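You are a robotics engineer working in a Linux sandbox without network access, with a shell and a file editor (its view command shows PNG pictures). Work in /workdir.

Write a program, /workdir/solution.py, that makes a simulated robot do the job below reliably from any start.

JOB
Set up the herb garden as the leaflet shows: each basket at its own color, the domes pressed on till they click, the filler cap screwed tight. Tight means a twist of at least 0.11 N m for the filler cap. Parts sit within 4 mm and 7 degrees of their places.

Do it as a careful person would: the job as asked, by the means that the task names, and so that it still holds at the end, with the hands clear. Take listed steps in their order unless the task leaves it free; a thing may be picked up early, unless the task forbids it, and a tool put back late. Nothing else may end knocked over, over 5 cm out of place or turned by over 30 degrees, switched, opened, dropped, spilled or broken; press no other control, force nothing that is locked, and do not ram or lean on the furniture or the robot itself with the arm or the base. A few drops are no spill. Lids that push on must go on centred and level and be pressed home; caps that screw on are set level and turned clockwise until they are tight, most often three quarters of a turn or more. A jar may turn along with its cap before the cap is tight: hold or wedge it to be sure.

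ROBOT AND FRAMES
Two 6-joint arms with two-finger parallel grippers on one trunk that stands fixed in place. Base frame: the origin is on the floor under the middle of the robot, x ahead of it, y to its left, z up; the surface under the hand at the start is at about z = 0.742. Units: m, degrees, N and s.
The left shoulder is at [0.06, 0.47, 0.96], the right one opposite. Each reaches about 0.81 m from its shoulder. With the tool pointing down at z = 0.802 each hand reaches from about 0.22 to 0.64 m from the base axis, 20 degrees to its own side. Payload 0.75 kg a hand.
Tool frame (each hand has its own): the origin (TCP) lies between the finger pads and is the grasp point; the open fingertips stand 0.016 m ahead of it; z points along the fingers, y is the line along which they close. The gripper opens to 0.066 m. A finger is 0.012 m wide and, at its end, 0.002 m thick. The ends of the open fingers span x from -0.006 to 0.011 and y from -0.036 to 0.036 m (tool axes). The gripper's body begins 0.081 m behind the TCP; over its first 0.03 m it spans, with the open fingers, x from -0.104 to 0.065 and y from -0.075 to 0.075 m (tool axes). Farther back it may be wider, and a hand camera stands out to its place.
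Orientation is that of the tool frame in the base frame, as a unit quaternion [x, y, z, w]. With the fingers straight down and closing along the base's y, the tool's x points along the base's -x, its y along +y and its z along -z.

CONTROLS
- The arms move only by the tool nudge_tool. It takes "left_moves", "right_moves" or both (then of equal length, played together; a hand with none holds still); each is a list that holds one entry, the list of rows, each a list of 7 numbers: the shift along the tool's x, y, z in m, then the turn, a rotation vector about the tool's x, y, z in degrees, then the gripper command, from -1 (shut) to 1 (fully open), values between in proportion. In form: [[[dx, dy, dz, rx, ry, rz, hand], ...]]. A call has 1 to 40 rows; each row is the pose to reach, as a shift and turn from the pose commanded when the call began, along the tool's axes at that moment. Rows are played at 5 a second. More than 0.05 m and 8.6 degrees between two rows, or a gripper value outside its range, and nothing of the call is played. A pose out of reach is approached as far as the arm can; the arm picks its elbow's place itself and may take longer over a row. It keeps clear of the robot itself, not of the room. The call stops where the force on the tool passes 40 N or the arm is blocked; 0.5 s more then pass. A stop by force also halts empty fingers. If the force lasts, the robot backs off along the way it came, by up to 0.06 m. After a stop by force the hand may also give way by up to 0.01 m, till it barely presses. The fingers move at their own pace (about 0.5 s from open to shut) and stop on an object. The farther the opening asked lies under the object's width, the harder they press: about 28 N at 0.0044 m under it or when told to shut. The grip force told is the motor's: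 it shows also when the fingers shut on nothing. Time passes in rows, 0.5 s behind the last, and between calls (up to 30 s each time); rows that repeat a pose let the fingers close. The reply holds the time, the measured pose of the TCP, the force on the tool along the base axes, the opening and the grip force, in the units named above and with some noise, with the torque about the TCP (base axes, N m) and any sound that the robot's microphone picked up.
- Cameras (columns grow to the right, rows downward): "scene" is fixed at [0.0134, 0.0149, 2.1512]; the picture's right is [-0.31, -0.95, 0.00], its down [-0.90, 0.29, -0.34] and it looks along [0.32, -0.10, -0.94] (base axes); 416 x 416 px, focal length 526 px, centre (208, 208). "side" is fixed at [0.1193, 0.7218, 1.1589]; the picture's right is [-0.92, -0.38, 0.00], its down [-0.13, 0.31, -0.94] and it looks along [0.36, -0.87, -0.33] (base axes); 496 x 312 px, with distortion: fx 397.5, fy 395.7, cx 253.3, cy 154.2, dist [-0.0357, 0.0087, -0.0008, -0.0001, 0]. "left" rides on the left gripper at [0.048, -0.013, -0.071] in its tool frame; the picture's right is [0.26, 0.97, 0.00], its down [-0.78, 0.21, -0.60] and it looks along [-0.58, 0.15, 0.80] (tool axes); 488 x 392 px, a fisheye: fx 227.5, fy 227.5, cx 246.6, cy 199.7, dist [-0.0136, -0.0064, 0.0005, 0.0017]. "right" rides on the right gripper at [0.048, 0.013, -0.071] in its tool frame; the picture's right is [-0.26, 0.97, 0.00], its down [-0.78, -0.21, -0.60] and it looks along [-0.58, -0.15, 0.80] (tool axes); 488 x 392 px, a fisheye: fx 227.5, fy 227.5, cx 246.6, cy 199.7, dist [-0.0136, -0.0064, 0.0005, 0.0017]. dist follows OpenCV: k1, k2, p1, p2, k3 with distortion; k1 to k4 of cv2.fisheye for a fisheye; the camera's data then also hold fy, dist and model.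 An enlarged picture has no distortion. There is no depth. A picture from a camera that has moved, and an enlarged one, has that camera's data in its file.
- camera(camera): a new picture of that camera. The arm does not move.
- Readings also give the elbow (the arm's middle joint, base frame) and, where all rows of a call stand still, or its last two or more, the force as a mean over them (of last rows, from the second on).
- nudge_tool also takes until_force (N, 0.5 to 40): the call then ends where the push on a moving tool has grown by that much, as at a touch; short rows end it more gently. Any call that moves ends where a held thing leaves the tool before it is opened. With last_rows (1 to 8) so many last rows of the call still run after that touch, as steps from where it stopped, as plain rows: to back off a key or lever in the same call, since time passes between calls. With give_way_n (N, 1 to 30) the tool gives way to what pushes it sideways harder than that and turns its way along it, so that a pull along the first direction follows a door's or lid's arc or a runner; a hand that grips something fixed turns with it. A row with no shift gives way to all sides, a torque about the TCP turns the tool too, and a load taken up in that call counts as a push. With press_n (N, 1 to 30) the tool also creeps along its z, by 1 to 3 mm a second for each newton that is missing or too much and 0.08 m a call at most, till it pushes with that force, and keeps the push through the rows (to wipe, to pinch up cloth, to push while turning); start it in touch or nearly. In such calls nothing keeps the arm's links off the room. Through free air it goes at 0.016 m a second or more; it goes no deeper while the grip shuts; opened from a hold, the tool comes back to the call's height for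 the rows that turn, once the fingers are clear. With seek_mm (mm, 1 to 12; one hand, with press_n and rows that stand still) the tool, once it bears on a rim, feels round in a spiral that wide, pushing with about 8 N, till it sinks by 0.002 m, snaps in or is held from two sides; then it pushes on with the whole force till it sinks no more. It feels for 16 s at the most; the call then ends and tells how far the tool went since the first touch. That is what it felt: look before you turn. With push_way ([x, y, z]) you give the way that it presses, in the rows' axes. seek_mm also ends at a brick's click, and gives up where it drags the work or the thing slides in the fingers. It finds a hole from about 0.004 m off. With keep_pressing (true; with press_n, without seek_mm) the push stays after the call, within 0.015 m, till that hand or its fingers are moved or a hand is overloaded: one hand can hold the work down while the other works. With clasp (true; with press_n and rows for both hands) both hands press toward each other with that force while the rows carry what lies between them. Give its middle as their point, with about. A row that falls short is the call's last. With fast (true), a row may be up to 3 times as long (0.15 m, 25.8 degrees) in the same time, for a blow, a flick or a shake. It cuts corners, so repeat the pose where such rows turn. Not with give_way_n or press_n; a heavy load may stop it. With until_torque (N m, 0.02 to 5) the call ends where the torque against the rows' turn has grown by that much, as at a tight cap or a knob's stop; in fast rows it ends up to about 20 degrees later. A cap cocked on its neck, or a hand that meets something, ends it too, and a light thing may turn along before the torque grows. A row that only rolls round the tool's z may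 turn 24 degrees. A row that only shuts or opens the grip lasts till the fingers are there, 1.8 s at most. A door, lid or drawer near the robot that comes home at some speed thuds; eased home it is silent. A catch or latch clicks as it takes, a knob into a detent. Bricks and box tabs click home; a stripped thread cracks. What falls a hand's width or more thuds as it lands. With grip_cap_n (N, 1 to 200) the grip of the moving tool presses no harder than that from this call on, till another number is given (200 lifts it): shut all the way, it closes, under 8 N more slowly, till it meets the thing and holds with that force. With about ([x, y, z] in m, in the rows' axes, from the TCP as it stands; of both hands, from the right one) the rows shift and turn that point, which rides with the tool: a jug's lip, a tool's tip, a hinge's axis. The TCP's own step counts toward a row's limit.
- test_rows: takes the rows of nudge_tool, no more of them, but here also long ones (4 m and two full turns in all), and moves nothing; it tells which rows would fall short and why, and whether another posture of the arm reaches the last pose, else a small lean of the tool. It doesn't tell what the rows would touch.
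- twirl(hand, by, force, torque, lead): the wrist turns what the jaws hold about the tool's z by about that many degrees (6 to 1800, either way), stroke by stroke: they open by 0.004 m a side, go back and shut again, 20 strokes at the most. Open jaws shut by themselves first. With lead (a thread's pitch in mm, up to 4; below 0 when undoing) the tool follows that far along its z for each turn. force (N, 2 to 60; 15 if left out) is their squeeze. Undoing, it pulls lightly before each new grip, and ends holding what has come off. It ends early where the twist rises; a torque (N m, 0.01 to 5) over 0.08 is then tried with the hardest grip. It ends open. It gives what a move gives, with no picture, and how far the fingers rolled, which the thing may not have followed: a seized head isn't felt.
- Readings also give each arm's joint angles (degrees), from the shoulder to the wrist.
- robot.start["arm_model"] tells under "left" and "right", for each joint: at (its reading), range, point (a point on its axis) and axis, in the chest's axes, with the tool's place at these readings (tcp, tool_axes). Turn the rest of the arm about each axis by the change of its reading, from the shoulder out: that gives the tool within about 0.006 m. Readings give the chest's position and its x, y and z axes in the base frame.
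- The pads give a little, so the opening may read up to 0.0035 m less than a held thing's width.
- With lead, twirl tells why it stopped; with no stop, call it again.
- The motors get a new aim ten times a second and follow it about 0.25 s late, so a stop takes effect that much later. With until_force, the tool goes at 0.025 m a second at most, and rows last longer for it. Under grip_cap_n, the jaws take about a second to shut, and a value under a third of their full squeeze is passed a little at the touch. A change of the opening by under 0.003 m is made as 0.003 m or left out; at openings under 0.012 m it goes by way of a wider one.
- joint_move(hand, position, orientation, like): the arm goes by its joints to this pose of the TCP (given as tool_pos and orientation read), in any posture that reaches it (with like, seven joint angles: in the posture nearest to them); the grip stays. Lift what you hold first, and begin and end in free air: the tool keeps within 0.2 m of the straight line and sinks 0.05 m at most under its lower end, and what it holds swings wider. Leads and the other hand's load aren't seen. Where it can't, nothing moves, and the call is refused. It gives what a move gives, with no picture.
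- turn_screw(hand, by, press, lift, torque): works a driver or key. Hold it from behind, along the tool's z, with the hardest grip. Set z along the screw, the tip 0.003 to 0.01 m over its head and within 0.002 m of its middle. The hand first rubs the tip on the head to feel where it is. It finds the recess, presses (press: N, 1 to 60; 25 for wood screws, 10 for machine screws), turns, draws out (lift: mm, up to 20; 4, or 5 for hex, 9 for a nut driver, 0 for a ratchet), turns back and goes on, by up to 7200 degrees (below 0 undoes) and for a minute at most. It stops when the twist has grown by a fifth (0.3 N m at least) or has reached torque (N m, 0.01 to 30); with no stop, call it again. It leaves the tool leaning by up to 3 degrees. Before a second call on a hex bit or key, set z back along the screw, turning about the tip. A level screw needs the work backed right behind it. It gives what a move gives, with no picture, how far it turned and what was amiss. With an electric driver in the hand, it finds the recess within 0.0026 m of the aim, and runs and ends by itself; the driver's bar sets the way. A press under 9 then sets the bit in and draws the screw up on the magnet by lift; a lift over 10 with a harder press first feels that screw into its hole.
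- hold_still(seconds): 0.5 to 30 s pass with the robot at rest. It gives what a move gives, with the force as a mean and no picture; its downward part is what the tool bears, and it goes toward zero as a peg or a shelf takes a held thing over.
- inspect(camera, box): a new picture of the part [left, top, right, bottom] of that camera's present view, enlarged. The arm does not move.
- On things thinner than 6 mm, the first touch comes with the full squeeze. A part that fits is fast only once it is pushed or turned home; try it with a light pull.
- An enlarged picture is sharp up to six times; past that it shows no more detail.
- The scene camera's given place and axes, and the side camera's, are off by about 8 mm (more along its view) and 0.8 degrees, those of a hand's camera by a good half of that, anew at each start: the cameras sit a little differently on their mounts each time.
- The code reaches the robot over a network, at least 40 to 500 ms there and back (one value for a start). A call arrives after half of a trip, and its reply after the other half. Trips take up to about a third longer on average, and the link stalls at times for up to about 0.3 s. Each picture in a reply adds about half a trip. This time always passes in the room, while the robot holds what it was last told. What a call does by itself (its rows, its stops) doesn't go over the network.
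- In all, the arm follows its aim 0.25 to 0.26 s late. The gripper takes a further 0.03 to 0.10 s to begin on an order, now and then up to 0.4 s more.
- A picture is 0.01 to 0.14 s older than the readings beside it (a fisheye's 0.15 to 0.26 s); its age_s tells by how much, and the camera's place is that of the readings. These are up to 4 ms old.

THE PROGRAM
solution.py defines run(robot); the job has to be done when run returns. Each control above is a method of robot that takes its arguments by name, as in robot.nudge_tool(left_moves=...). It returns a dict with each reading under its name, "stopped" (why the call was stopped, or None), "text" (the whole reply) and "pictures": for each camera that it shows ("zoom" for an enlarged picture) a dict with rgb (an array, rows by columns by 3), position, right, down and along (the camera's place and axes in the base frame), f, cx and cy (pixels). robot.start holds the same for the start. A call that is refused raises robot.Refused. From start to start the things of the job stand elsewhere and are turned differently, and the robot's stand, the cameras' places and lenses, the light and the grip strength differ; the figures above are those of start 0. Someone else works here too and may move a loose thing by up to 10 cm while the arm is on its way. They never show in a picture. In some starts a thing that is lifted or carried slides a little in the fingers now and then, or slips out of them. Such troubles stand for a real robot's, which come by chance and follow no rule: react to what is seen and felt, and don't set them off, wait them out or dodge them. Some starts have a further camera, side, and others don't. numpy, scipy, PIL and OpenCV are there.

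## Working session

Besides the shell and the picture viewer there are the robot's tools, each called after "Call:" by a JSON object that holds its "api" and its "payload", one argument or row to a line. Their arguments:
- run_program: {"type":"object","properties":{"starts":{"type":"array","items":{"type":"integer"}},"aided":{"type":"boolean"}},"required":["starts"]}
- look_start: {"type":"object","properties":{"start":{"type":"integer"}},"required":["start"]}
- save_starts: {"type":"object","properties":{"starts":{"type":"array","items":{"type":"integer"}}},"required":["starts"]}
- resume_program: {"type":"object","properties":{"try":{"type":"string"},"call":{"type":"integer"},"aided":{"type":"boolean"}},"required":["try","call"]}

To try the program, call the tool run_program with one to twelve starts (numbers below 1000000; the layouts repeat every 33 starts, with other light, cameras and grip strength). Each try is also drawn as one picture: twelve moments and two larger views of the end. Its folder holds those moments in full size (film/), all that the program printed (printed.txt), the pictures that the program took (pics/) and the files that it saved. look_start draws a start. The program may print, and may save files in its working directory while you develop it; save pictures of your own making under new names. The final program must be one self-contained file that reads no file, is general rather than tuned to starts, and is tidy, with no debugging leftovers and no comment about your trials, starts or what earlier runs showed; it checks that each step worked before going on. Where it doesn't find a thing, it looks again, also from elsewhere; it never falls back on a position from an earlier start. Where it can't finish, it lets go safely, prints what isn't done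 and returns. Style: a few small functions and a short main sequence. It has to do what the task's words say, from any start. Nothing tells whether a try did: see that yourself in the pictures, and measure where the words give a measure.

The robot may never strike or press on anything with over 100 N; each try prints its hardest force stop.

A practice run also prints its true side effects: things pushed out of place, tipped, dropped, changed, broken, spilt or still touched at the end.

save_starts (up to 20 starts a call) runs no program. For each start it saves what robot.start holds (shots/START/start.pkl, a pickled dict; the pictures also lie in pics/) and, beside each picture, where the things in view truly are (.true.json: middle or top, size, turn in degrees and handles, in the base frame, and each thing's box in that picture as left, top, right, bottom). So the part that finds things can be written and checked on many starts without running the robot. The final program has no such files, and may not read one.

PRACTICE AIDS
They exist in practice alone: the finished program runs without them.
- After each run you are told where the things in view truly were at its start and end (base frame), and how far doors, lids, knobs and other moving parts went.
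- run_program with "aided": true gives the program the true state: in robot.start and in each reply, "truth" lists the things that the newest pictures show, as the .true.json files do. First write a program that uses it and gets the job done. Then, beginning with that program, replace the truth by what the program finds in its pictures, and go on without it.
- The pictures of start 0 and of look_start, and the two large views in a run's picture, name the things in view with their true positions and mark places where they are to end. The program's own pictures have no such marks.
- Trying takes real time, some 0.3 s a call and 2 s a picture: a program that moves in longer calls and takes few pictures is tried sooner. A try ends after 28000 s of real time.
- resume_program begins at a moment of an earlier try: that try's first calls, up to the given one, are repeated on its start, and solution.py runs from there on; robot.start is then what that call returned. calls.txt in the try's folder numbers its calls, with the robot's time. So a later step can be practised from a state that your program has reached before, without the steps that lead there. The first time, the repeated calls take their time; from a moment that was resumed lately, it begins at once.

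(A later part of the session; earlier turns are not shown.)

```bash
cd /workdir && cat src/b_shape.py src/c_view.py src/d_fit.py
```

```text
# ---------------------------------------------------------------- shapes

class Solid:
    """Convex body, given by its corners in mm."""

    def __init__(self, corners):
        self.corners = np.asarray(corners, float) * MM
        self.planes = np.unique(ConvexHull(self.corners).equations.round(6), axis=0)
        self.middle = (self.corners.max(0) + self.corners.min(0)) / 2
        self.radius = np.linalg.norm(self.corners - self.middle, axis=1).max()

    def distance(self, points):
        return (points @ self.planes[:, :3].T + self.planes[:, 3]).max(-1)

    def hides(self, points, eye, margin):
        """Which points cannot be seen from the eye, with the body grown by the margin."""
        sight = self.middle - eye
        if sight @ sight - (unit(points - eye) @ sight).max(initial=0) ** 2 > (self.radius + margin) ** 2:
            return False
        start = points @ self.planes[:, :3].T + self.planes[:, 3] - margin
        rate = (eye - points) @ self.planes[:, :3].T
        meet = -start / np.where(np.abs(rate) < 1e-12, 1e-12, rate)
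        enter = np.where(rate < 0, meet, 0).max(1)
        leave = np.where(rate >= 0, meet, 1).min(1)
        return np.maximum(enter, 0) < np.minimum(leave, 1)


def box(x0, x1, y0, y1, z0, z1):
    return Solid([(x, y, z) for x in (x0, x1) for y in (y0, y1) for z in (z0, z1)])


def cone(r0, z0, r1, z1, x=0, y=0):
    turns = np.arange(16) * np.pi / 8
    return Solid([(x + r * np.cos(a), y + r * np.sin(a), z) for r, z in ((r0, z0), (r1, z1)) for a in turns])


def spokes(count):
    a = (np.arange(count) + 0.5) * 2 * np.pi / count
    return np.column_stack([np.cos(a), np.sin(a), 0 * a])


class Shape:
    """A part's bodies and the edges that it shows in a picture; sizes are given in mm.

    Each edge point has a tangent and an outward direction. Its step tells whether the picture
    gets darker (-1) or brighter (+1) outward, or 0 where that depends on the background.
    """

    def __init__(self, *solids):
        self.solids, self.sides, self.shoulders = list(solids), [], []
        self.edges = np.zeros((0, 10))

    def add(self, points, tangents, outward, step):
        columns = [np.broadcast_to(c, (len(points), 3)) for c in (points * MM, tangents, outward)]
        self.edges = np.vstack([self.edges, np.column_stack(columns + [np.full(len(points), step)])])

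    def line(self, a, b, count, outward=Z, step=0):
        a, b = np.array(a, float), np.array(b, float)
        self.add(a + (np.arange(count)[:, None] + 0.5) / count * (b - a), unit(b - a), outward, step)

    def frame(self, x0, x1, y0, y1, z, counts, step=0, gap=0):
        self.line((x0 + gap, y0, z), (x1 - gap, y0, z), counts[0], -Y, step)
        self.line((x0 + gap, y1, z), (x1 - gap, y1, z), counts[0], Y, step)
        self.line((x0, y0 + gap, z), (x0, y1 - gap, z), counts[1], -X, step)
        self.line((x1, y0 + gap, z), (x1, y1 - gap, z), counts[1], X, step)

    def circle(self, r, z, count, x=0, y=0, step=0):
        out = spokes(count)
        self.add(out * r + (x, y, z), np.cross(Z, out), out, step)

    def side(self, a, ra, b, rb, count):
        """Outline of a round or tapered rod from a to b."""
        self.sides.append((np.array(a) * MM, ra * MM, np.array(b) * MM, rb * MM, count))

    def shoulder(self, radius, z, rounding, count):
        """Outline of the rounded upper edge of a round body."""
        self.shoulders.append((radius * MM, z * MM, rounding * MM, count))

    def block(self, x0, x1, y0, y1, z0, z1, r, counts):
        """A box whose edges are rounded by r; its outline is that of twelve rods."""
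        low, high = np.array([x0, y0, z0]) + r, np.array([x1, y1, z1]) - r
        inner = [np.where(np.array(c), high, low) for c in np.ndindex(2, 2, 2)]
        self.solids.append(Solid([c + s * r * axis for c in inner for axis in np.eye(3) for s in (-1, 1)]))
        for a in inner:
            for axis in range(3):
                if a[axis] == low[axis] and counts[axis]:
                    self.side(a, r, np.where(np.arange(3) == axis, high, a), r, counts[axis])

    def corners(self):
        return np.vstack([solid.corners for solid in self.solids])

    @cached_property
    def dots(self):
        """Points along all edges of the bodies, to test for room."""
        dots = []
        for solid in self.solids:
            hull = ConvexHull(solid.corners)
            for face, k in np.ndindex(hull.neighbors.shape):
                other = hull.neighbors[face, k]
                if other > face and hull.equations[face, :3] @ hull.equations[other, :3] < 0.9:
                    a, b = solid.corners[np.delete(hull.simplices[face], k)]
                    dots += list(np.linspace(a, b, int(np.linalg.norm(a - b) / 0.011) + 2))
        return np.unique(np.round(dots, 4), axis=0)

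    def distance(self, points):
        corners = self.corners()
        gaps = np.maximum(corners.min(0) - points, points - corners.max(0)).max(-1)
        near = gaps < 0.03
        gaps[near] = np.min([solid.distance(points[near]) for solid in self.solids], 0)
        return gaps

    def seen_from(self, eye):
        """Rows of point, tangent, outward direction and step, for an eye in the part's frame."""
        rows = [self.edges]
        for a, ra, b, rb, count in self.sides:
            length = np.linalg.norm(b - a)
            axis = (b - a) / length
            height = (eye - a) @ axis
            toward = eye - a - height * axis
            cos = np.clip((ra + (rb - ra) * height / length) / max(np.linalg.norm(toward), 1e-9), -1, 1)
            toward = unit(toward)
            across = np.sqrt(1 - cos * cos) * cross(axis, toward)
            share = (np.arange(count)[:, None] + 0.5) / count
            for out in (cos * toward + across, cos * toward - across):
                p, q = a + ra * out, b + rb * out
                row = np.zeros((count, 10))
                row[:, :3], row[:, 3:6], row[:, 6:9] = p + share * (q - p), unit(q - p), out
                rows.append(row)
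        for radius, z, rounding, count in self.shoulders:
            out = spokes(count)
            ahead, up = out @ eye - radius, eye[2] - z
            rise = np.arctan2(up, ahead) - np.arccos(np.minimum(rounding / np.hypot(up, ahead), 1))
            normals = np.cos(rise)[:, None] * out + np.sin(rise)[:, None] * Z
            row = np.column_stack([radius * out + z * Z + rounding * normals, np.cross(Z, out), normals, 0 * rise])
            rows.append(row[(rise > 0) & (rise < np.pi / 2)])
        return np.vstack(rows)

    def hides(self, points, eye, margin):
        hidden = np.zeros(len(points), bool)
        for solid in self.solids:
            hidden |= solid.hides(points, eye, margin)
        return hidden


# ---------------------------------------------------------------- pictures

class View:
    """A picture with its lens and the camera's pose as the robot gives it."""

    def __init__(self, picture, camera, whole=None):
        self.rgb = np.asarray(picture['rgb'], np.float32)
        self.size = np.array(self.rgb.shape[1::-1])
        self.f = np.array([picture['f'], picture.get('fy', picture['f'])])
        self.centre = np.array([picture['cx'], picture['cy']]) - 0.5
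        self.fisheye = picture['dist'] if picture.get('model') == 'fisheye' else None
        axes = np.column_stack([picture['right'], picture['down'], picture['along']])
        self.given = pose(picture['position'], Rotation.from_matrix(axes).as_matrix())
        self.camera, self.aim = camera, inv((whole or self).given) @ self.given

    @property
    def T(self):
        return self.camera.T @ self.aim

    def pixels(self, points):
        """Pixels of points in the base frame."""
        return self.project(apply(inv(self.T), points))

    def project(self, points):
        """Pixels of points in the camera's frame."""
        flat, depth = points[..., :2], points[..., 2:]
        if self.fisheye is None:
            return self.centre + self.f * flat / np.maximum(depth, 1e-3)
        r = np.hypot(flat[..., :1], flat[..., 1:]) + 1e-12
        angle = np.arctan2(r, depth)
        return self.centre + self.f * flat * (self.bend(angle) * angle / r)

    def bend(self, angle):
        k, square = self.fisheye, np.minimum(angle, 1.4) ** 2
        return 1 + square * (k[0] + square * (k[1] + square * (k[2] + square * k[3])))

    def rays(self, pixels):
        flat = (np.asarray(pixels, float) - self.centre) / self.f
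        if self.fisheye is None:
            return unit(np.concatenate([flat, np.ones_like(flat[..., :1])], -1))
        angle = r = np.linalg.norm(flat, axis=-1, keepdims=True) + 1e-12
        for _ in range(4):
            angle = r / self.bend(angle)
        return np.concatenate([flat / r * np.sin(angle), np.cos(angle)], -1)

    def shows(self, pixels, border=3):
        inside = ((pixels > border) & (pixels < self.size - 1 - border)).all(-1)
        if self.fisheye is not None:
            inside &= np.linalg.norm(pixels - self.centre, axis=-1) < 0.49 * self.size[0] - border
        return inside

    def margin(self, points):
        """How far inside the picture these points of the base frame lie, in pixels."""
        pixels = self.pixels(points)
        return np.minimum(pixels, self.size - pixels).min()

    def around(self, point, radius):
        """Middle and half side of a square in the picture that holds all within the radius of a point."""
        return self.pixels(point), self.f[0] * radius / np.linalg.norm(point - self.T[:3, 3])

    def sample(self, pixels, image=None):
        image = self.rgb if image is None else image
        grid = np.asarray(pixels, np.float32).reshape(len(pixels), -1, 2)
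        values = cv2.remap(image, grid, None, cv2.INTER_LINEAR, borderMode=cv2.BORDER_REPLICATE)
        return values.reshape(np.shape(pixels)[:-1] + image.shape[2:])

    def outline(self, edges, T):
        """Pixels and outward normals of edge points of a part whose pose in the camera is T."""
        points = apply(T, edges[:, :3])
        pixels = self.project(points)
        along = unit(self.project(points + 1e-4 * edges[:, 3:6] @ T[:3, :3].T) - pixels)
        outward = self.project(points + 1e-4 * edges[:, 6:9] @ T[:3, :3].T) - pixels
        normals = along[:, ::-1] * (1, -1)
        return pixels, normals * np.where((normals * outward).sum(1) < 0, -1, 1)[:, None]

    def steps(self, pixels, normals, signs, reach):
        """Offsets and strengths of the colour steps along each normal, a row for each point."""
        offsets = np.arange(-np.ceil(reach) - 1.5, np.ceil(reach) + 1.6, 0.5)
        line = pixels[:, None] + offsets[:, None] * normals[:, None]
        along = (normals[:, ::-1] * (1, -1))[:, None]
        colours = sum(self.sample(line + k * along) for k in (-1, 0, 1)) / 3
        colours = ndimage.gaussian_filter1d(colours, 0.8, axis=1, mode='nearest')
        slope = colours[:, 2:] - colours[:, :-2]
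        light = slope.mean(2)
        size = np.sqrt(light ** 2 + 2 * slope.var(2))
        before, here, after = size[:, :-2], size[:, 1:-1], size[:, 2:]
        peak = (here > before) & (here >= after) & (light[:, 1:-1] * signs[:, None] >= 0)
        shift = 0.25 * (after - before) / np.maximum(2 * here - before - after, 1e-6)
        strength = np.where(peak, here / (colours[:, 2:-2].mean(2) + 40), 0)
        return offsets[2:-2] + np.clip(shift, -0.5, 0.5), strength


# ---------------------------------------------------------------- fitting outlines

def twist(T):
    return np.r_[T[:3, 3], rotvec(T)]


def moved(T, step):
    """The pose T after a small shift and turn along its own axes."""
    return T @ pose(step[:3], step[3:])


def carry(T):
    """Takes a small shift and turn in T's axes into those of the frame that T is given in."""
    A = np.zeros((6, 6))
    A[:3, :3] = A[3:, 3:] = T[:3, :3]
    A[:3, 3:] = np.cross(T[:3, 3], T[:3, :3].T).T
    return A


def spread(mm, degrees):
    """Covariance of a pose from its standard deviations."""
    return np.diag(np.r_[np.broadcast_to(mm, 3) * MM, np.broadcast_to(degrees, 3) * DEG] ** 2)


def slopes(view, points, normals, T):
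    """How far each edge point moves along its normal, in pixels, for each small change of T."""
    local = apply(T, points)
    shifts = view.project(local[:, None] + 1e-5 * T[:3, :3].T) - view.project(local)[:, None]
    linear = (shifts * normals[:, None]).sum(2) / 1e-5
    return np.hstack([linear, np.cross(points, linear)])


def search(view, edges, T, cov):
    """The pose within the spread cov around T at which most edge points lie on a colour step."""
    edges = edges[::len(edges) // 150 + 1]
    pixels, normals = view.outline(edges, T)
    root = np.linalg.cholesky(cov + 1e-14 * np.eye(6))
    J = slopes(view, edges[:, :3], normals, T) @ root
    reach = int(np.clip(3.5 * np.linalg.norm(J, axis=1).max() + 3, 4, 70))
    offsets, strengths = view.steps(pixels, normals, edges[:, 9], reach)
    marks = np.sqrt(np.clip((strengths - 0.008) / 0.06, 0, 1)).astype(np.float32)
    _, sizes, axes = np.linalg.svd(J / np.sqrt(len(J)), full_matrices=False)
    rows, rng = np.arange(len(edges)), np.random.default_rng(0)
    best, width, count = np.zeros((1, 6)), np.inf, 3000
    for blur in np.maximum(sizes[0] / np.array([5, 8, 14, 25, 50]), 0.7):
        soft = np.minimum(cv2.GaussianBlur(marks, (0, 1), 2 * blur) * 5 * blur, 1)
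        soft = soft - 0.5 * np.minimum(cv2.GaussianBlur(marks, (0, 1), 8 * blur) * 5 * blur, 1)
        noise = rng.standard_normal((count, len(sizes))) * np.minimum(width / (sizes + 1e-9), 1.2 if count > 1500 else 0.4)
        tries = np.vstack([best, best[rng.integers(len(best), size=count)] + noise @ axes])
        columns = np.clip((2 * tries @ J.T + marks.shape[1] / 2).astype(int), 0, marks.shape[1] - 1)
        scores = soft[rows, columns].mean(1) - 0.004 * (tries ** 2).sum(1)
        best, width, count = tries[np.argsort(-scores)[:30]], blur, 1000
    return moved(T, root @ best[0])


def stretches(pixels, normals):
    """How much of the outline each edge point stands for; edges that fall together count once."""
    gaps = pixels - pixels[:, None]
    in_line = (np.abs((gaps * normals[:, None]).sum(2)) < 1.5) & (np.abs(normals @ normals.T) > 0.9)
    return 1 / (in_line * np.exp(-(gaps ** 2).sum(2) / 128)).sum(1)


class Fit:
    """Pose T of a part in a camera, found from a guess with the spread cov.

    share is the part of its outline that was found, and merit ranks fits of one part in one picture. info is the
    inverse covariance that the picture alone gives, pull the step from T to the picture's own best pose, times info.
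    """

    def __init__(self, view, frame, edges_at, guess, cov):
        self.view, self.frame, self.T = view, frame, guess
        self.share, self.merit, self.count, self.middle = 0.0, -np.inf, 0, np.zeros(3)
        edges = edges_at(guess)
        if len(edges) < 8:
            return
        T, prior = search(view, edges, guess, cov), np.linalg.inv(cov + 1e-14 * np.eye(6))
        for reach in (3, 2, 1.2):
            edges = edges_at(T)
            if len(edges) < 8:
                return
            pixels, normals = view.outline(edges, T)
            J = slopes(view, edges[:, :3], normals, T)
            grain = np.hypot(0.45, 0.2 * MM * np.linalg.norm(J[:, :3], axis=1))
            offsets, strengths = view.steps(pixels, normals, edges[:, 9], 3 * reach * grain.max())
            rows, step = np.arange(len(edges)), np.zeros(6)
            for _ in range(3):
                gaps = (offsets - (J @ step)[:, None]) / grain[:, None]
                pick = (np.minimum(strengths, 0.1) * np.exp(-0.25 * (gaps / reach) ** 2)).argmax(1)
                gap, clear = gaps[rows, pick], np.clip(strengths[rows, pick] / 0.015 - 0.5, 0, 1)
                weights = clear / (1 + (gap / reach) ** 2) ** 2 / grain ** 2 * min(0.5, 40 / len(edges))
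                info, pull = J.T @ (J * weights[:, None]), J.T @ (weights * offsets[rows, pick])
                step = np.linalg.solve(info + prior, pull + prior @ twist(inv(T) @ guess))
            T = moved(T, step)
        self.T, self.info, self.pull, self.count = T, info, pull - info @ step, len(edges)
        self.pixels, self.middle, self.found = pixels, edges[:, :3].mean(0), clear * (np.abs(gap) < 2)
        lengths = stretches(pixels, normals)
        hits = np.sqrt(np.clip((strengths[rows, pick] - 0.008) / 0.03, 1e-6, 1)) * np.exp(-(gap / 1.7) ** 2)
        self.share, self.merit = self.found @ lengths / lengths.sum(), np.log(hits @ lengths / np.sqrt(lengths.sum()) + 1e-9)


def wide_fit(view, frame, edges_at, cov, tries):
    """The best fit from several starts within a spread that is too wide for one; a far one has less merit."""
    def worth(fit):
        off = twist(inv(guess) @ fit.T)
        return fit.merit - 0.06 * np.sqrt(off @ np.linalg.solve(cov, off))
    guess = inv(view.T) @ frame.T
    edges = edges_at(guess)
    fits = [Fit(view, frame, lambda T: edges[::len(edges) // 300 + 1], moved(guess, step * (k > 0)), cov / 6)
            for k, step in enumerate(np.random.default_rng(0).multivariate_normal(np.zeros(6), cov, tries))]
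    fit = Fit(view, frame, edges_at, max(fits, key=worth).T, cov / 16)
    fit.merit = worth(fit)
    return fit
```

```bash
cd /workdir && cat src/a_kin.py src/e_parts.py src/f_chain.py
```

```text
from dataclasses import dataclass
from functools import cache, cached_property
from itertools import cycle, islice, product
from operator import itemgetter

import cv2
import numpy as np
from scipy import ndimage
from scipy.optimize import linear_sum_assignment
from scipy.spatial import ConvexHull
from scipy.spatial.transform import Rotation

MM, DEG = 0.001, np.pi / 180
X, Y, Z = np.eye(3)


# ---------------------------------------------------------------- poses

def rot(vector):
    return cv2.Rodrigues(np.asarray(vector, float))[0]


def rotvec(matrix):
    return Rotation.from_matrix(matrix[:3, :3]).as_rotvec()


def pose(place=(0, 0, 0), turn=(0, 0, 0)):
    """4 x 4 pose from a place and a rotation vector or matrix."""
    T = np.eye(4)
    T[:3, :3] = turn if np.ndim(turn) == 2 else rot(turn)
    T[:3, 3] = place
    return T


def inv(T):
    return pose(-T[:3, :3].T @ T[:3, 3], T[:3, :3].T)


def apply(T, points):
    return np.asarray(points, float) @ T[:3, :3].T + T[:3, 3]


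def raised(T, height):
    return pose(height * Z) @ T


def unit(v):
    v = np.asarray(v, float)
    return v / np.maximum(np.linalg.norm(v, axis=-1, keepdims=True), 1e-12)


def cross(a, b):
    return np.array([a[1] * b[2] - a[2] * b[1], a[2] * b[0] - a[0] * b[2], a[0] * b[1] - a[1] * b[0]])


def wrap(angle):
    return (angle + np.pi) % (2 * np.pi) - np.pi


# ---------------------------------------------------------------- the kit (mm; z up from each part's foot)

RIM, FLOOR, CRADLE, SOCKET, SOCKET_FLOOR = 67, 6, (-70, 24), (0, 67.5), 30
LIP, DECK_TOP, NECK, NECK_TOP = 6.5, 10.7, (100, 33), 19.7
HOLES = [(57 * k, -12) for k in range(-2, 3)]
FLANGE, LAMP_SOCKET = 36, (0, 46)


def tank_shape():
    s = Shape(box(-150, 150, -55, -51, 0, 65.4), box(-150, 150, 51, 55, 0, 65.4), box(-150, -146, -55, 55, 0, 65.4),
              box(146, 150, -55, 55, 0, 65.4), box(-150, 150, -55, 55, 0, FLOOR), box(-15.5, 15.5, 55, 80, 0, 65.7))
    s.frame(-150, 150, -55, 55, 65.4, (30, 14), gap=6)
    s.frame(-146.2, 146.2, -51.2, 51.2, 65.4, (10, 4), 1, gap=6)
    s.frame(-150, 150, -55, 55, 0.2, (20, 8), gap=6)
    s.frame(-11.4, 11.4, 59.2, 75.9, 65.7, (7, 6), 1, gap=1)
    s.line((-15, 80, 65.7), (15, 80, 65.7), 6, Y)
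    x, y = CRADLE
    for e in (-1, 1):
        s.line((e * 15.5, 57, 65.7), (e * 15.5, 80, 65.7), 5, e * X)
        s.line((e * 15.5, 80, 5), (e * 15.5, 80, 65), 5, e * X)
        s.line((x + e * 24, y - 17, 13.8), (x + e * 24, y + 17, 13.8), 4, e * X)
        for f in (-1, 1):
            s.line((x + e * 14, y + f * 19, 13.8), (x + e * 22, y + f * 19, 13.8), 2, f * Y)
    return s


def deck_shape():
    s = Shape(box(-150, 150, -55, 55, LIP, DECK_TOP), cone(12, DECK_TOP, 12, NECK_TOP, *NECK),
              box(-145, 145, -50, 50, 0, LIP))
    s.frame(-150, 150, -55, 55, DECK_TOP, (30, 12), 1, gap=2)
    s.frame(-150, 150, -55, 55, LIP, (30, 12), 1, gap=2)
    for x, y in HOLES:
        s.circle(15.5, DECK_TOP, 16, x, y)
        s.frame(x - 22.1, x + 22.1, -52, -36.7, DECK_TOP + 0.2, (6, 3), -1, gap=1)
    s.circle(12, NECK_TOP, 12, *NECK)
    s.circle(9, NECK_TOP, 12, *NECK, step=1)
    s.block(-29.8, 29.8, 22, 34, 7, 30.8, 2.5, (4, 1, 1))
    return s


def basket_shape():
    s = Shape(cone(12.4, 0, 14.7, FLANGE), cone(21, FLANGE, 21, 39), cone(15.5, 39, 15.5, 50))
    for r, z, count in ((15.5, 50, 24), (13.4, 50, 24), (21, FLANGE, 32), (21, 39, 32), (12.4, 0.2, 24)):
        s.circle(r, z, count)
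    s.side((0, 0, 0), 12.4, (0, 0, FLANGE), 14.7, 8)
    s.side((0, 0, 39), 15.5, (0, 0, 50), 15.5, 3)
    return s


def sponge_shape():
    s = Shape(cone(9.1, 0, 11.9, 34), cone(11.9, 34, 11.8, 56))
    s.circle(11.8, 56, 24)
    s.circle(9.1, 0.1, 24)
    s.circle(3, 56.1, 6, step=1)
    s.side((0, 0, 0), 9.1, (0, 0, 34), 11.9, 10)
    s.side((0, 0, 34), 11.9, (0, 0, 56), 11.8, 7)
    return s


def dome_shape():
    s = Shape(cone(19.1, 0, 18.95, 21), cone(18.95, 21, 15.8, 28.3), cone(15.8, 28.3, 8.4, 31.5))
    s.circle(19.1, 0.1, 48)
    s.side((0, 0, 0), 19.1, (0, 0, 21), 18.95, 8)
    s.shoulder(8.45, 21, 10.5, 40)
    return s


def pump_shape():
    s = Shape(cone(5, 34, 5, 46))
    s.block(-19.9, 19.9, -14.9, 14.9, 0, 33.8, 2.5, (10, 8, 8))
    s.circle(5, 46, 14)
    s.circle(3.2, 46, 10, step=1)
    return s


def cap_shape():
    s = Shape(cone(16.5, 0, 16.2, 15.3), cone(16.2, 15.3, 4, 17))
    s.circle(16.5, 0.2, 40)
    s.circle(16.2, 15.3, 32)
    s.side((0, 0, 0), 16.5, (0, 0, 14), 16.5, 5)
    return s


def post_shape():
    s = Shape()
    s.block(-10.9, 10.9, -7.9, 7.9, -79.9, 79.9, 0.5, (8, 6, 24))
    return s


def lamp_shape():
    s = Shape()
    s.block(-109.8, 109.8, -58.4, -12.6, 0.5, 18, 3, (30, 10, 2))
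    s.block(-15, 15, -16, 37, 0.5, 18, 2, (0, 10, 0))
    s.block(-15.4, 15.4, 33.6, 58.4, 0, 31.2, 0.7, (8, 6, 6))
    for x in np.linspace(50, 90, 7):
        for e in (-1, 1):
            s.frame(e * x - 0.9, e * x + 0.9, -49, -22, 18.1, (1, 2), 1)
    return s


def leaflet_shape():
    s = Shape(Solid([(x, y, z) for x in (-210, 210) for y, z in ((0, 0), (0, 4), (150.5, 265), (150.5, 0))]))
    s.line((-210, 0, 3), (210, 0, 3), 30, -Y)
    s.line((-210, 150.5, 265), (210, 150.5, 265), 30, Y)
    for e in (-1, 1):
        s.line((e * 210, 0, 4), (e * 210, 150.5, 265), 20, e * X)
    return s


TIP, OPEN, SPARE = np.array([4.2, 0, 15]) * MM, 66 * MM, 10 * MM


@cache
def finger_shape(width):
    """Both fingers in the tool's frame, at an opening in mm."""
    s = Shape()
    for e in (-1, 1):
        def at(x, y, z):
            return np.array([x, e * (y + width / 2), z])
        tip = [at(x, y, 16.3) for x in (-0.6, 8.9) for y in (0, 1.7)]
        root = [at(x, y, z) for x, z in ((19.3, -38), (-26, -53), (19, -53)) for y in (6.3, 26.7)]
        bulge = [at(x, y, z) for x, z in ((19, -38), (27.5, -48), (27, -55), (-26, -53), (20, -82), (-20, -82))
                 for y in (7, 27)]
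        s.solids += [Solid(tip + root), Solid(bulge)]
        s.line(at(8, 0, 16.5), at(0.3, -0.2, 16.1), 8, Z, 1)
        s.line(at(-0.6, -0.2, 16), at(-25.1, 6.6, -51), 24, -X, 1)
        s.line(at(8.7, 1.66, 16.54), at(16.6, 20.5, -24.1), 20, e * Y, 1)
        s.line(at(11, 1.17, 5.7), at(19.3, 5.9, -37.6), 6, X)
        s.line(at(2.3, 1.9, -2), at(-16.8, 7.1, -55), 8, X)
    return s


@cache
def gripper_shape(width):
    """Fingers, rail, camera, side block and wrist."""
    return Shape(*finger_shape(width).solids, box(-25, 25, -75, 75, -105, -81), box(38, 65, -25, 25, -90, -67),
                 box(-104, -50, -24, 24, -150, -97), box(-34, 34, -40, 40, -220, -105))


def gripper_dots(width):
    return gripper_shape(round(min(width, OPEN) / MM)).dots


def turns(count):
    return [pose(turn=Z * 2 * np.pi * k / count) for k in range(count)]


@dataclass(eq=False)
class Grip:
    """A way to hold a part: the tool's pose in the part's frame."""
    T: np.ndarray
    width: float
    cost: float


def grips(point, width, headings=(0,), tilts=range(-40, 51, 10), cost=0):
    """Grips with the fingertips at a point, in mm. Tilted fingers reach a little past it."""
    return [Grip(pose(np.array(point) * MM, Z * heading * DEG) @ pose(4 * MM * np.sin(tilt * DEG) * X, Y * (180 - tilt) * DEG)
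                 @ pose(-TIP), width * MM, cost) for heading in headings for tilt in tilts]


class Kind:
    """What is known of a sort of part: alike are the turns that leave it the same; its weight and the squeeze
    that it bears are in N. Its feet are the points that go into its seat, by depth and with so much play, in mm.
    On its way in, its leading edge dips by lean degrees, along x and y; a part that goes over its seat dips the other
    edge. rests are the turns in degrees with which it can lie on the table, the usual one first. Soft parts give in a grip."""

    def __init__(self, shape, alike, ways=(), weight=0, squeeze=28, soft=False, depth=0, play=1, feet=(0 * X,),
                 lean=(0, 0), rests=(0 * X,)):
        self.shape, self.alike, self.round = shape, np.array(alike), len(alike) > 4
        self.weight, self.squeeze, self.soft, self.lean = weight, squeeze, soft, np.r_[lean, 0] * DEG
        self.depth, self.play, self.feet = depth * MM, play * MM, np.array(feet) * MM
        self.grips = [grip for grip in ways if shape.distance(apply(grip.T, gripper_dots(grip.width + SPARE))).min() > MM]
        self.rests = [self.lying(turn * DEG) for turn in rests]
        self.middle = (shape.corners().max(0) + shape.corners().min(0)) / 2

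    def lying(self, turn):
        """The part's pose on the table after this turn."""
        return pose(-Z * apply(pose(turn=turn), self.shape.corners())[:, 2].min(), turn)


ROUND, FAR = turns(24), range(20, 61, 5)
LEAFLET, TANK = Kind(leaflet_shape(), turns(1)), Kind(tank_shape(), turns(1))
PUMP = Kind(pump_shape(), turns(2), grips((0, 0, 24), 40, (90,)) + grips((0, 0, 24), 30)
            + grips((0, 0, 38), 10, range(0, 180, 30), (0, 10, 20), 3)
            + grips((0, 0, 41), 10, range(0, 180, 30), FAR, 4), weight=0.6, depth=8,
            feet=((-20, 0, 0), (20, 0, 0)), rests=(0 * X, 90 * X, 90 * Y))
DECK = Kind(deck_shape(), turns(1), grips((0, 28, 19), 12, (0, 180)), weight=2.2, depth=LIP, play=0.9,
            feet=((-145, 0, 0), (145, 0, 0), (0, -50, 0), (0, 50, 0)), lean=(0.7, 2.5))
CAP = Kind(cap_shape(), ROUND, grips((0, 0, 8), 33), squeeze=18, depth=3, rests=(0 * X, 90 * X))
BASKET = Kind(basket_shape(), ROUND, grips((0, 0, 45), 31) + grips((0, 0, 46), 31, tilts=FAR, cost=2),
              squeeze=15, depth=FLANGE, play=2, rests=(0 * X, 76.6 * X))
SPONGE = Kind(sponge_shape(), ROUND, grips((0, 0, 47), 23.6) + grips((-2, 0, 51), 23.6, tilts=FAR, cost=3),
              squeeze=6, soft=True, depth=47, play=2.5, rests=(0 * X, 86 * X))
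DOME = Kind(dome_shape(), ROUND, grips((0, 0, 14), 38) + grips((-1, 0, 17), 38, tilts=FAR, cost=3),
            squeeze=8, soft=True, depth=11, play=1.2, lean=(-10, -10), rests=(0 * X, 90 * X))
POST = Kind(post_shape(), [T @ U for T in turns(2) for U in (pose(), pose(turn=X * np.pi))],
            grips((0, 0, 20), 22, (90,), range(-130, -29, 10)) + grips((0, 0, 20), 16, (0,), range(-130, -29, 10), 1),
            weight=0.6, depth=36, play=0.7, feet=((-11, 0, -80), (11, 0, -80)), lean=(7, 9), rests=(90 * X, 90 * Y))
LAMP = Kind(lamp_shape(), turns(1), grips((0, 0, 8), 30, (90, -90)) + grips((0, 18, 8), 30, (90, -90), cost=2)
            + grips((0, -3, 12), 30, (90,), FAR, 3) + grips((0, 2, 14), 30, (90,), FAR, 4)
            + grips((30, -35.5, 8), 46, (0, 180), cost=2) + grips((-30, -35.5, 8), 46, (0, 180), cost=2),
            weight=1.5, depth=28, play=0.7, feet=((-11, 46, 0), (11, 46, 0)), lean=(-6, -8))


# ---------------------------------------------------------------- arm geometry

AXES = np.array([Z, Y, Y, X, Y, X])
LINKS = np.array([(0, 0, 0), (0, 0, 0), (0.06, 0, 0.3), (0.2, 0, 0), (0.1, 0, 0), (0, 0, 0)])
HAND, FOLD = 0.1997, np.array([0, 0, np.pi / 2, 0, 0, 0])
LOWEST, HIGHEST = np.radians([(-175, -104, 2, -175, -105, -175), (175, 70, 178, 175, 126, 175)])
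MASSES = np.array([0, 0.79, 0.32, 0.41, 0.12, 0.65])
CENTRES = np.array([(0, 0, 0, 1), (0.02, 0, 0.2, 1), (0.105, 0, 0, 1), (0.05, 0, 0, 1), (0.046, 0, 0.01, 1),
                    (0.11, 0, 0.01, 1)])


def chain(q):
    """Frames of the six links and of the tool, from the shoulder."""
    frames, T = [], np.eye(4)
    for axis, link, angle in zip(AXES, LINKS, q - FOLD):
        T = T @ pose(link, axis * angle)
        frames.append(T)
    return np.array(frames + [T @ pose(HAND * X, Y * np.pi / 2)])


def jacobian(frames):
    """Shift of the TCP and turn of the tool, in base axes, for each joint."""
    axes = np.einsum('nij,nj->ni', frames[:6, :3, :3], AXES)
    return np.vstack([np.cross(axes, frames[6, :3, 3] - frames[:6, :3, 3]).T, axes.T])


def joints_for(T):
    """Joint angles for tool poses given from the shoulder; nan where they are out of reach."""
    wrist = T[..., :3, 3] - HAND * T[..., :3, 2]
    upper, lower, crank = np.linalg.norm(LINKS[2]), 0.3, np.arctan2(0.06, 0.3)
    span = np.linalg.norm(wrist, axis=-1)
    span = np.where((span < upper + lower) & (span > 0.05), span, np.nan)
    waist = np.arctan2(wrist[..., 1], wrist[..., 0])
    shoulder = np.arccos(wrist[..., 2] / span) - np.arccos((upper ** 2 + span ** 2 - lower ** 2) / (2 * upper * span))
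    elbow = np.arccos((span ** 2 - upper ** 2 - lower ** 2) / (2 * upper * lower))
    pitch = shoulder + elbow
    along = np.stack([np.sin(pitch) * np.cos(waist), np.sin(pitch) * np.sin(waist), np.cos(pitch)], -1)
    across = np.stack([-np.sin(waist), np.cos(waist), 0 * waist], -1)
    R = np.stack([along, across, np.cross(along, across)], -2) @ T[..., :3, :3]
    return np.stack([waist, shoulder - crank, elbow + crank, np.arctan2(R[..., 1, 2], -R[..., 2, 2]),
                     np.arccos(R[..., 0, 2].clip(-1, 1)), np.arctan2(R[..., 0, 1], -R[..., 0, 0])], -1)


def within_limits(q, margin=0):
    return ((q > LOWEST + margin) & (q < HIGHEST - margin)).all(-1)


def weight(frames):
    """Torque of the arm's own weight at each joint."""
    loads = np.einsum('nij,nj->ni', frames[:6], CENTRES) * MASSES[:, None]
    loads = np.cumsum(loads[::-1], 0)[::-1]
    moments = np.cross(loads[:, :3] - loads[:, 3:] * frames[:6, :3, 3], -9.81 * Z)
    return np.einsum('nij,nj,ni->n', frames[:6, :3, :3], AXES, moments)
```

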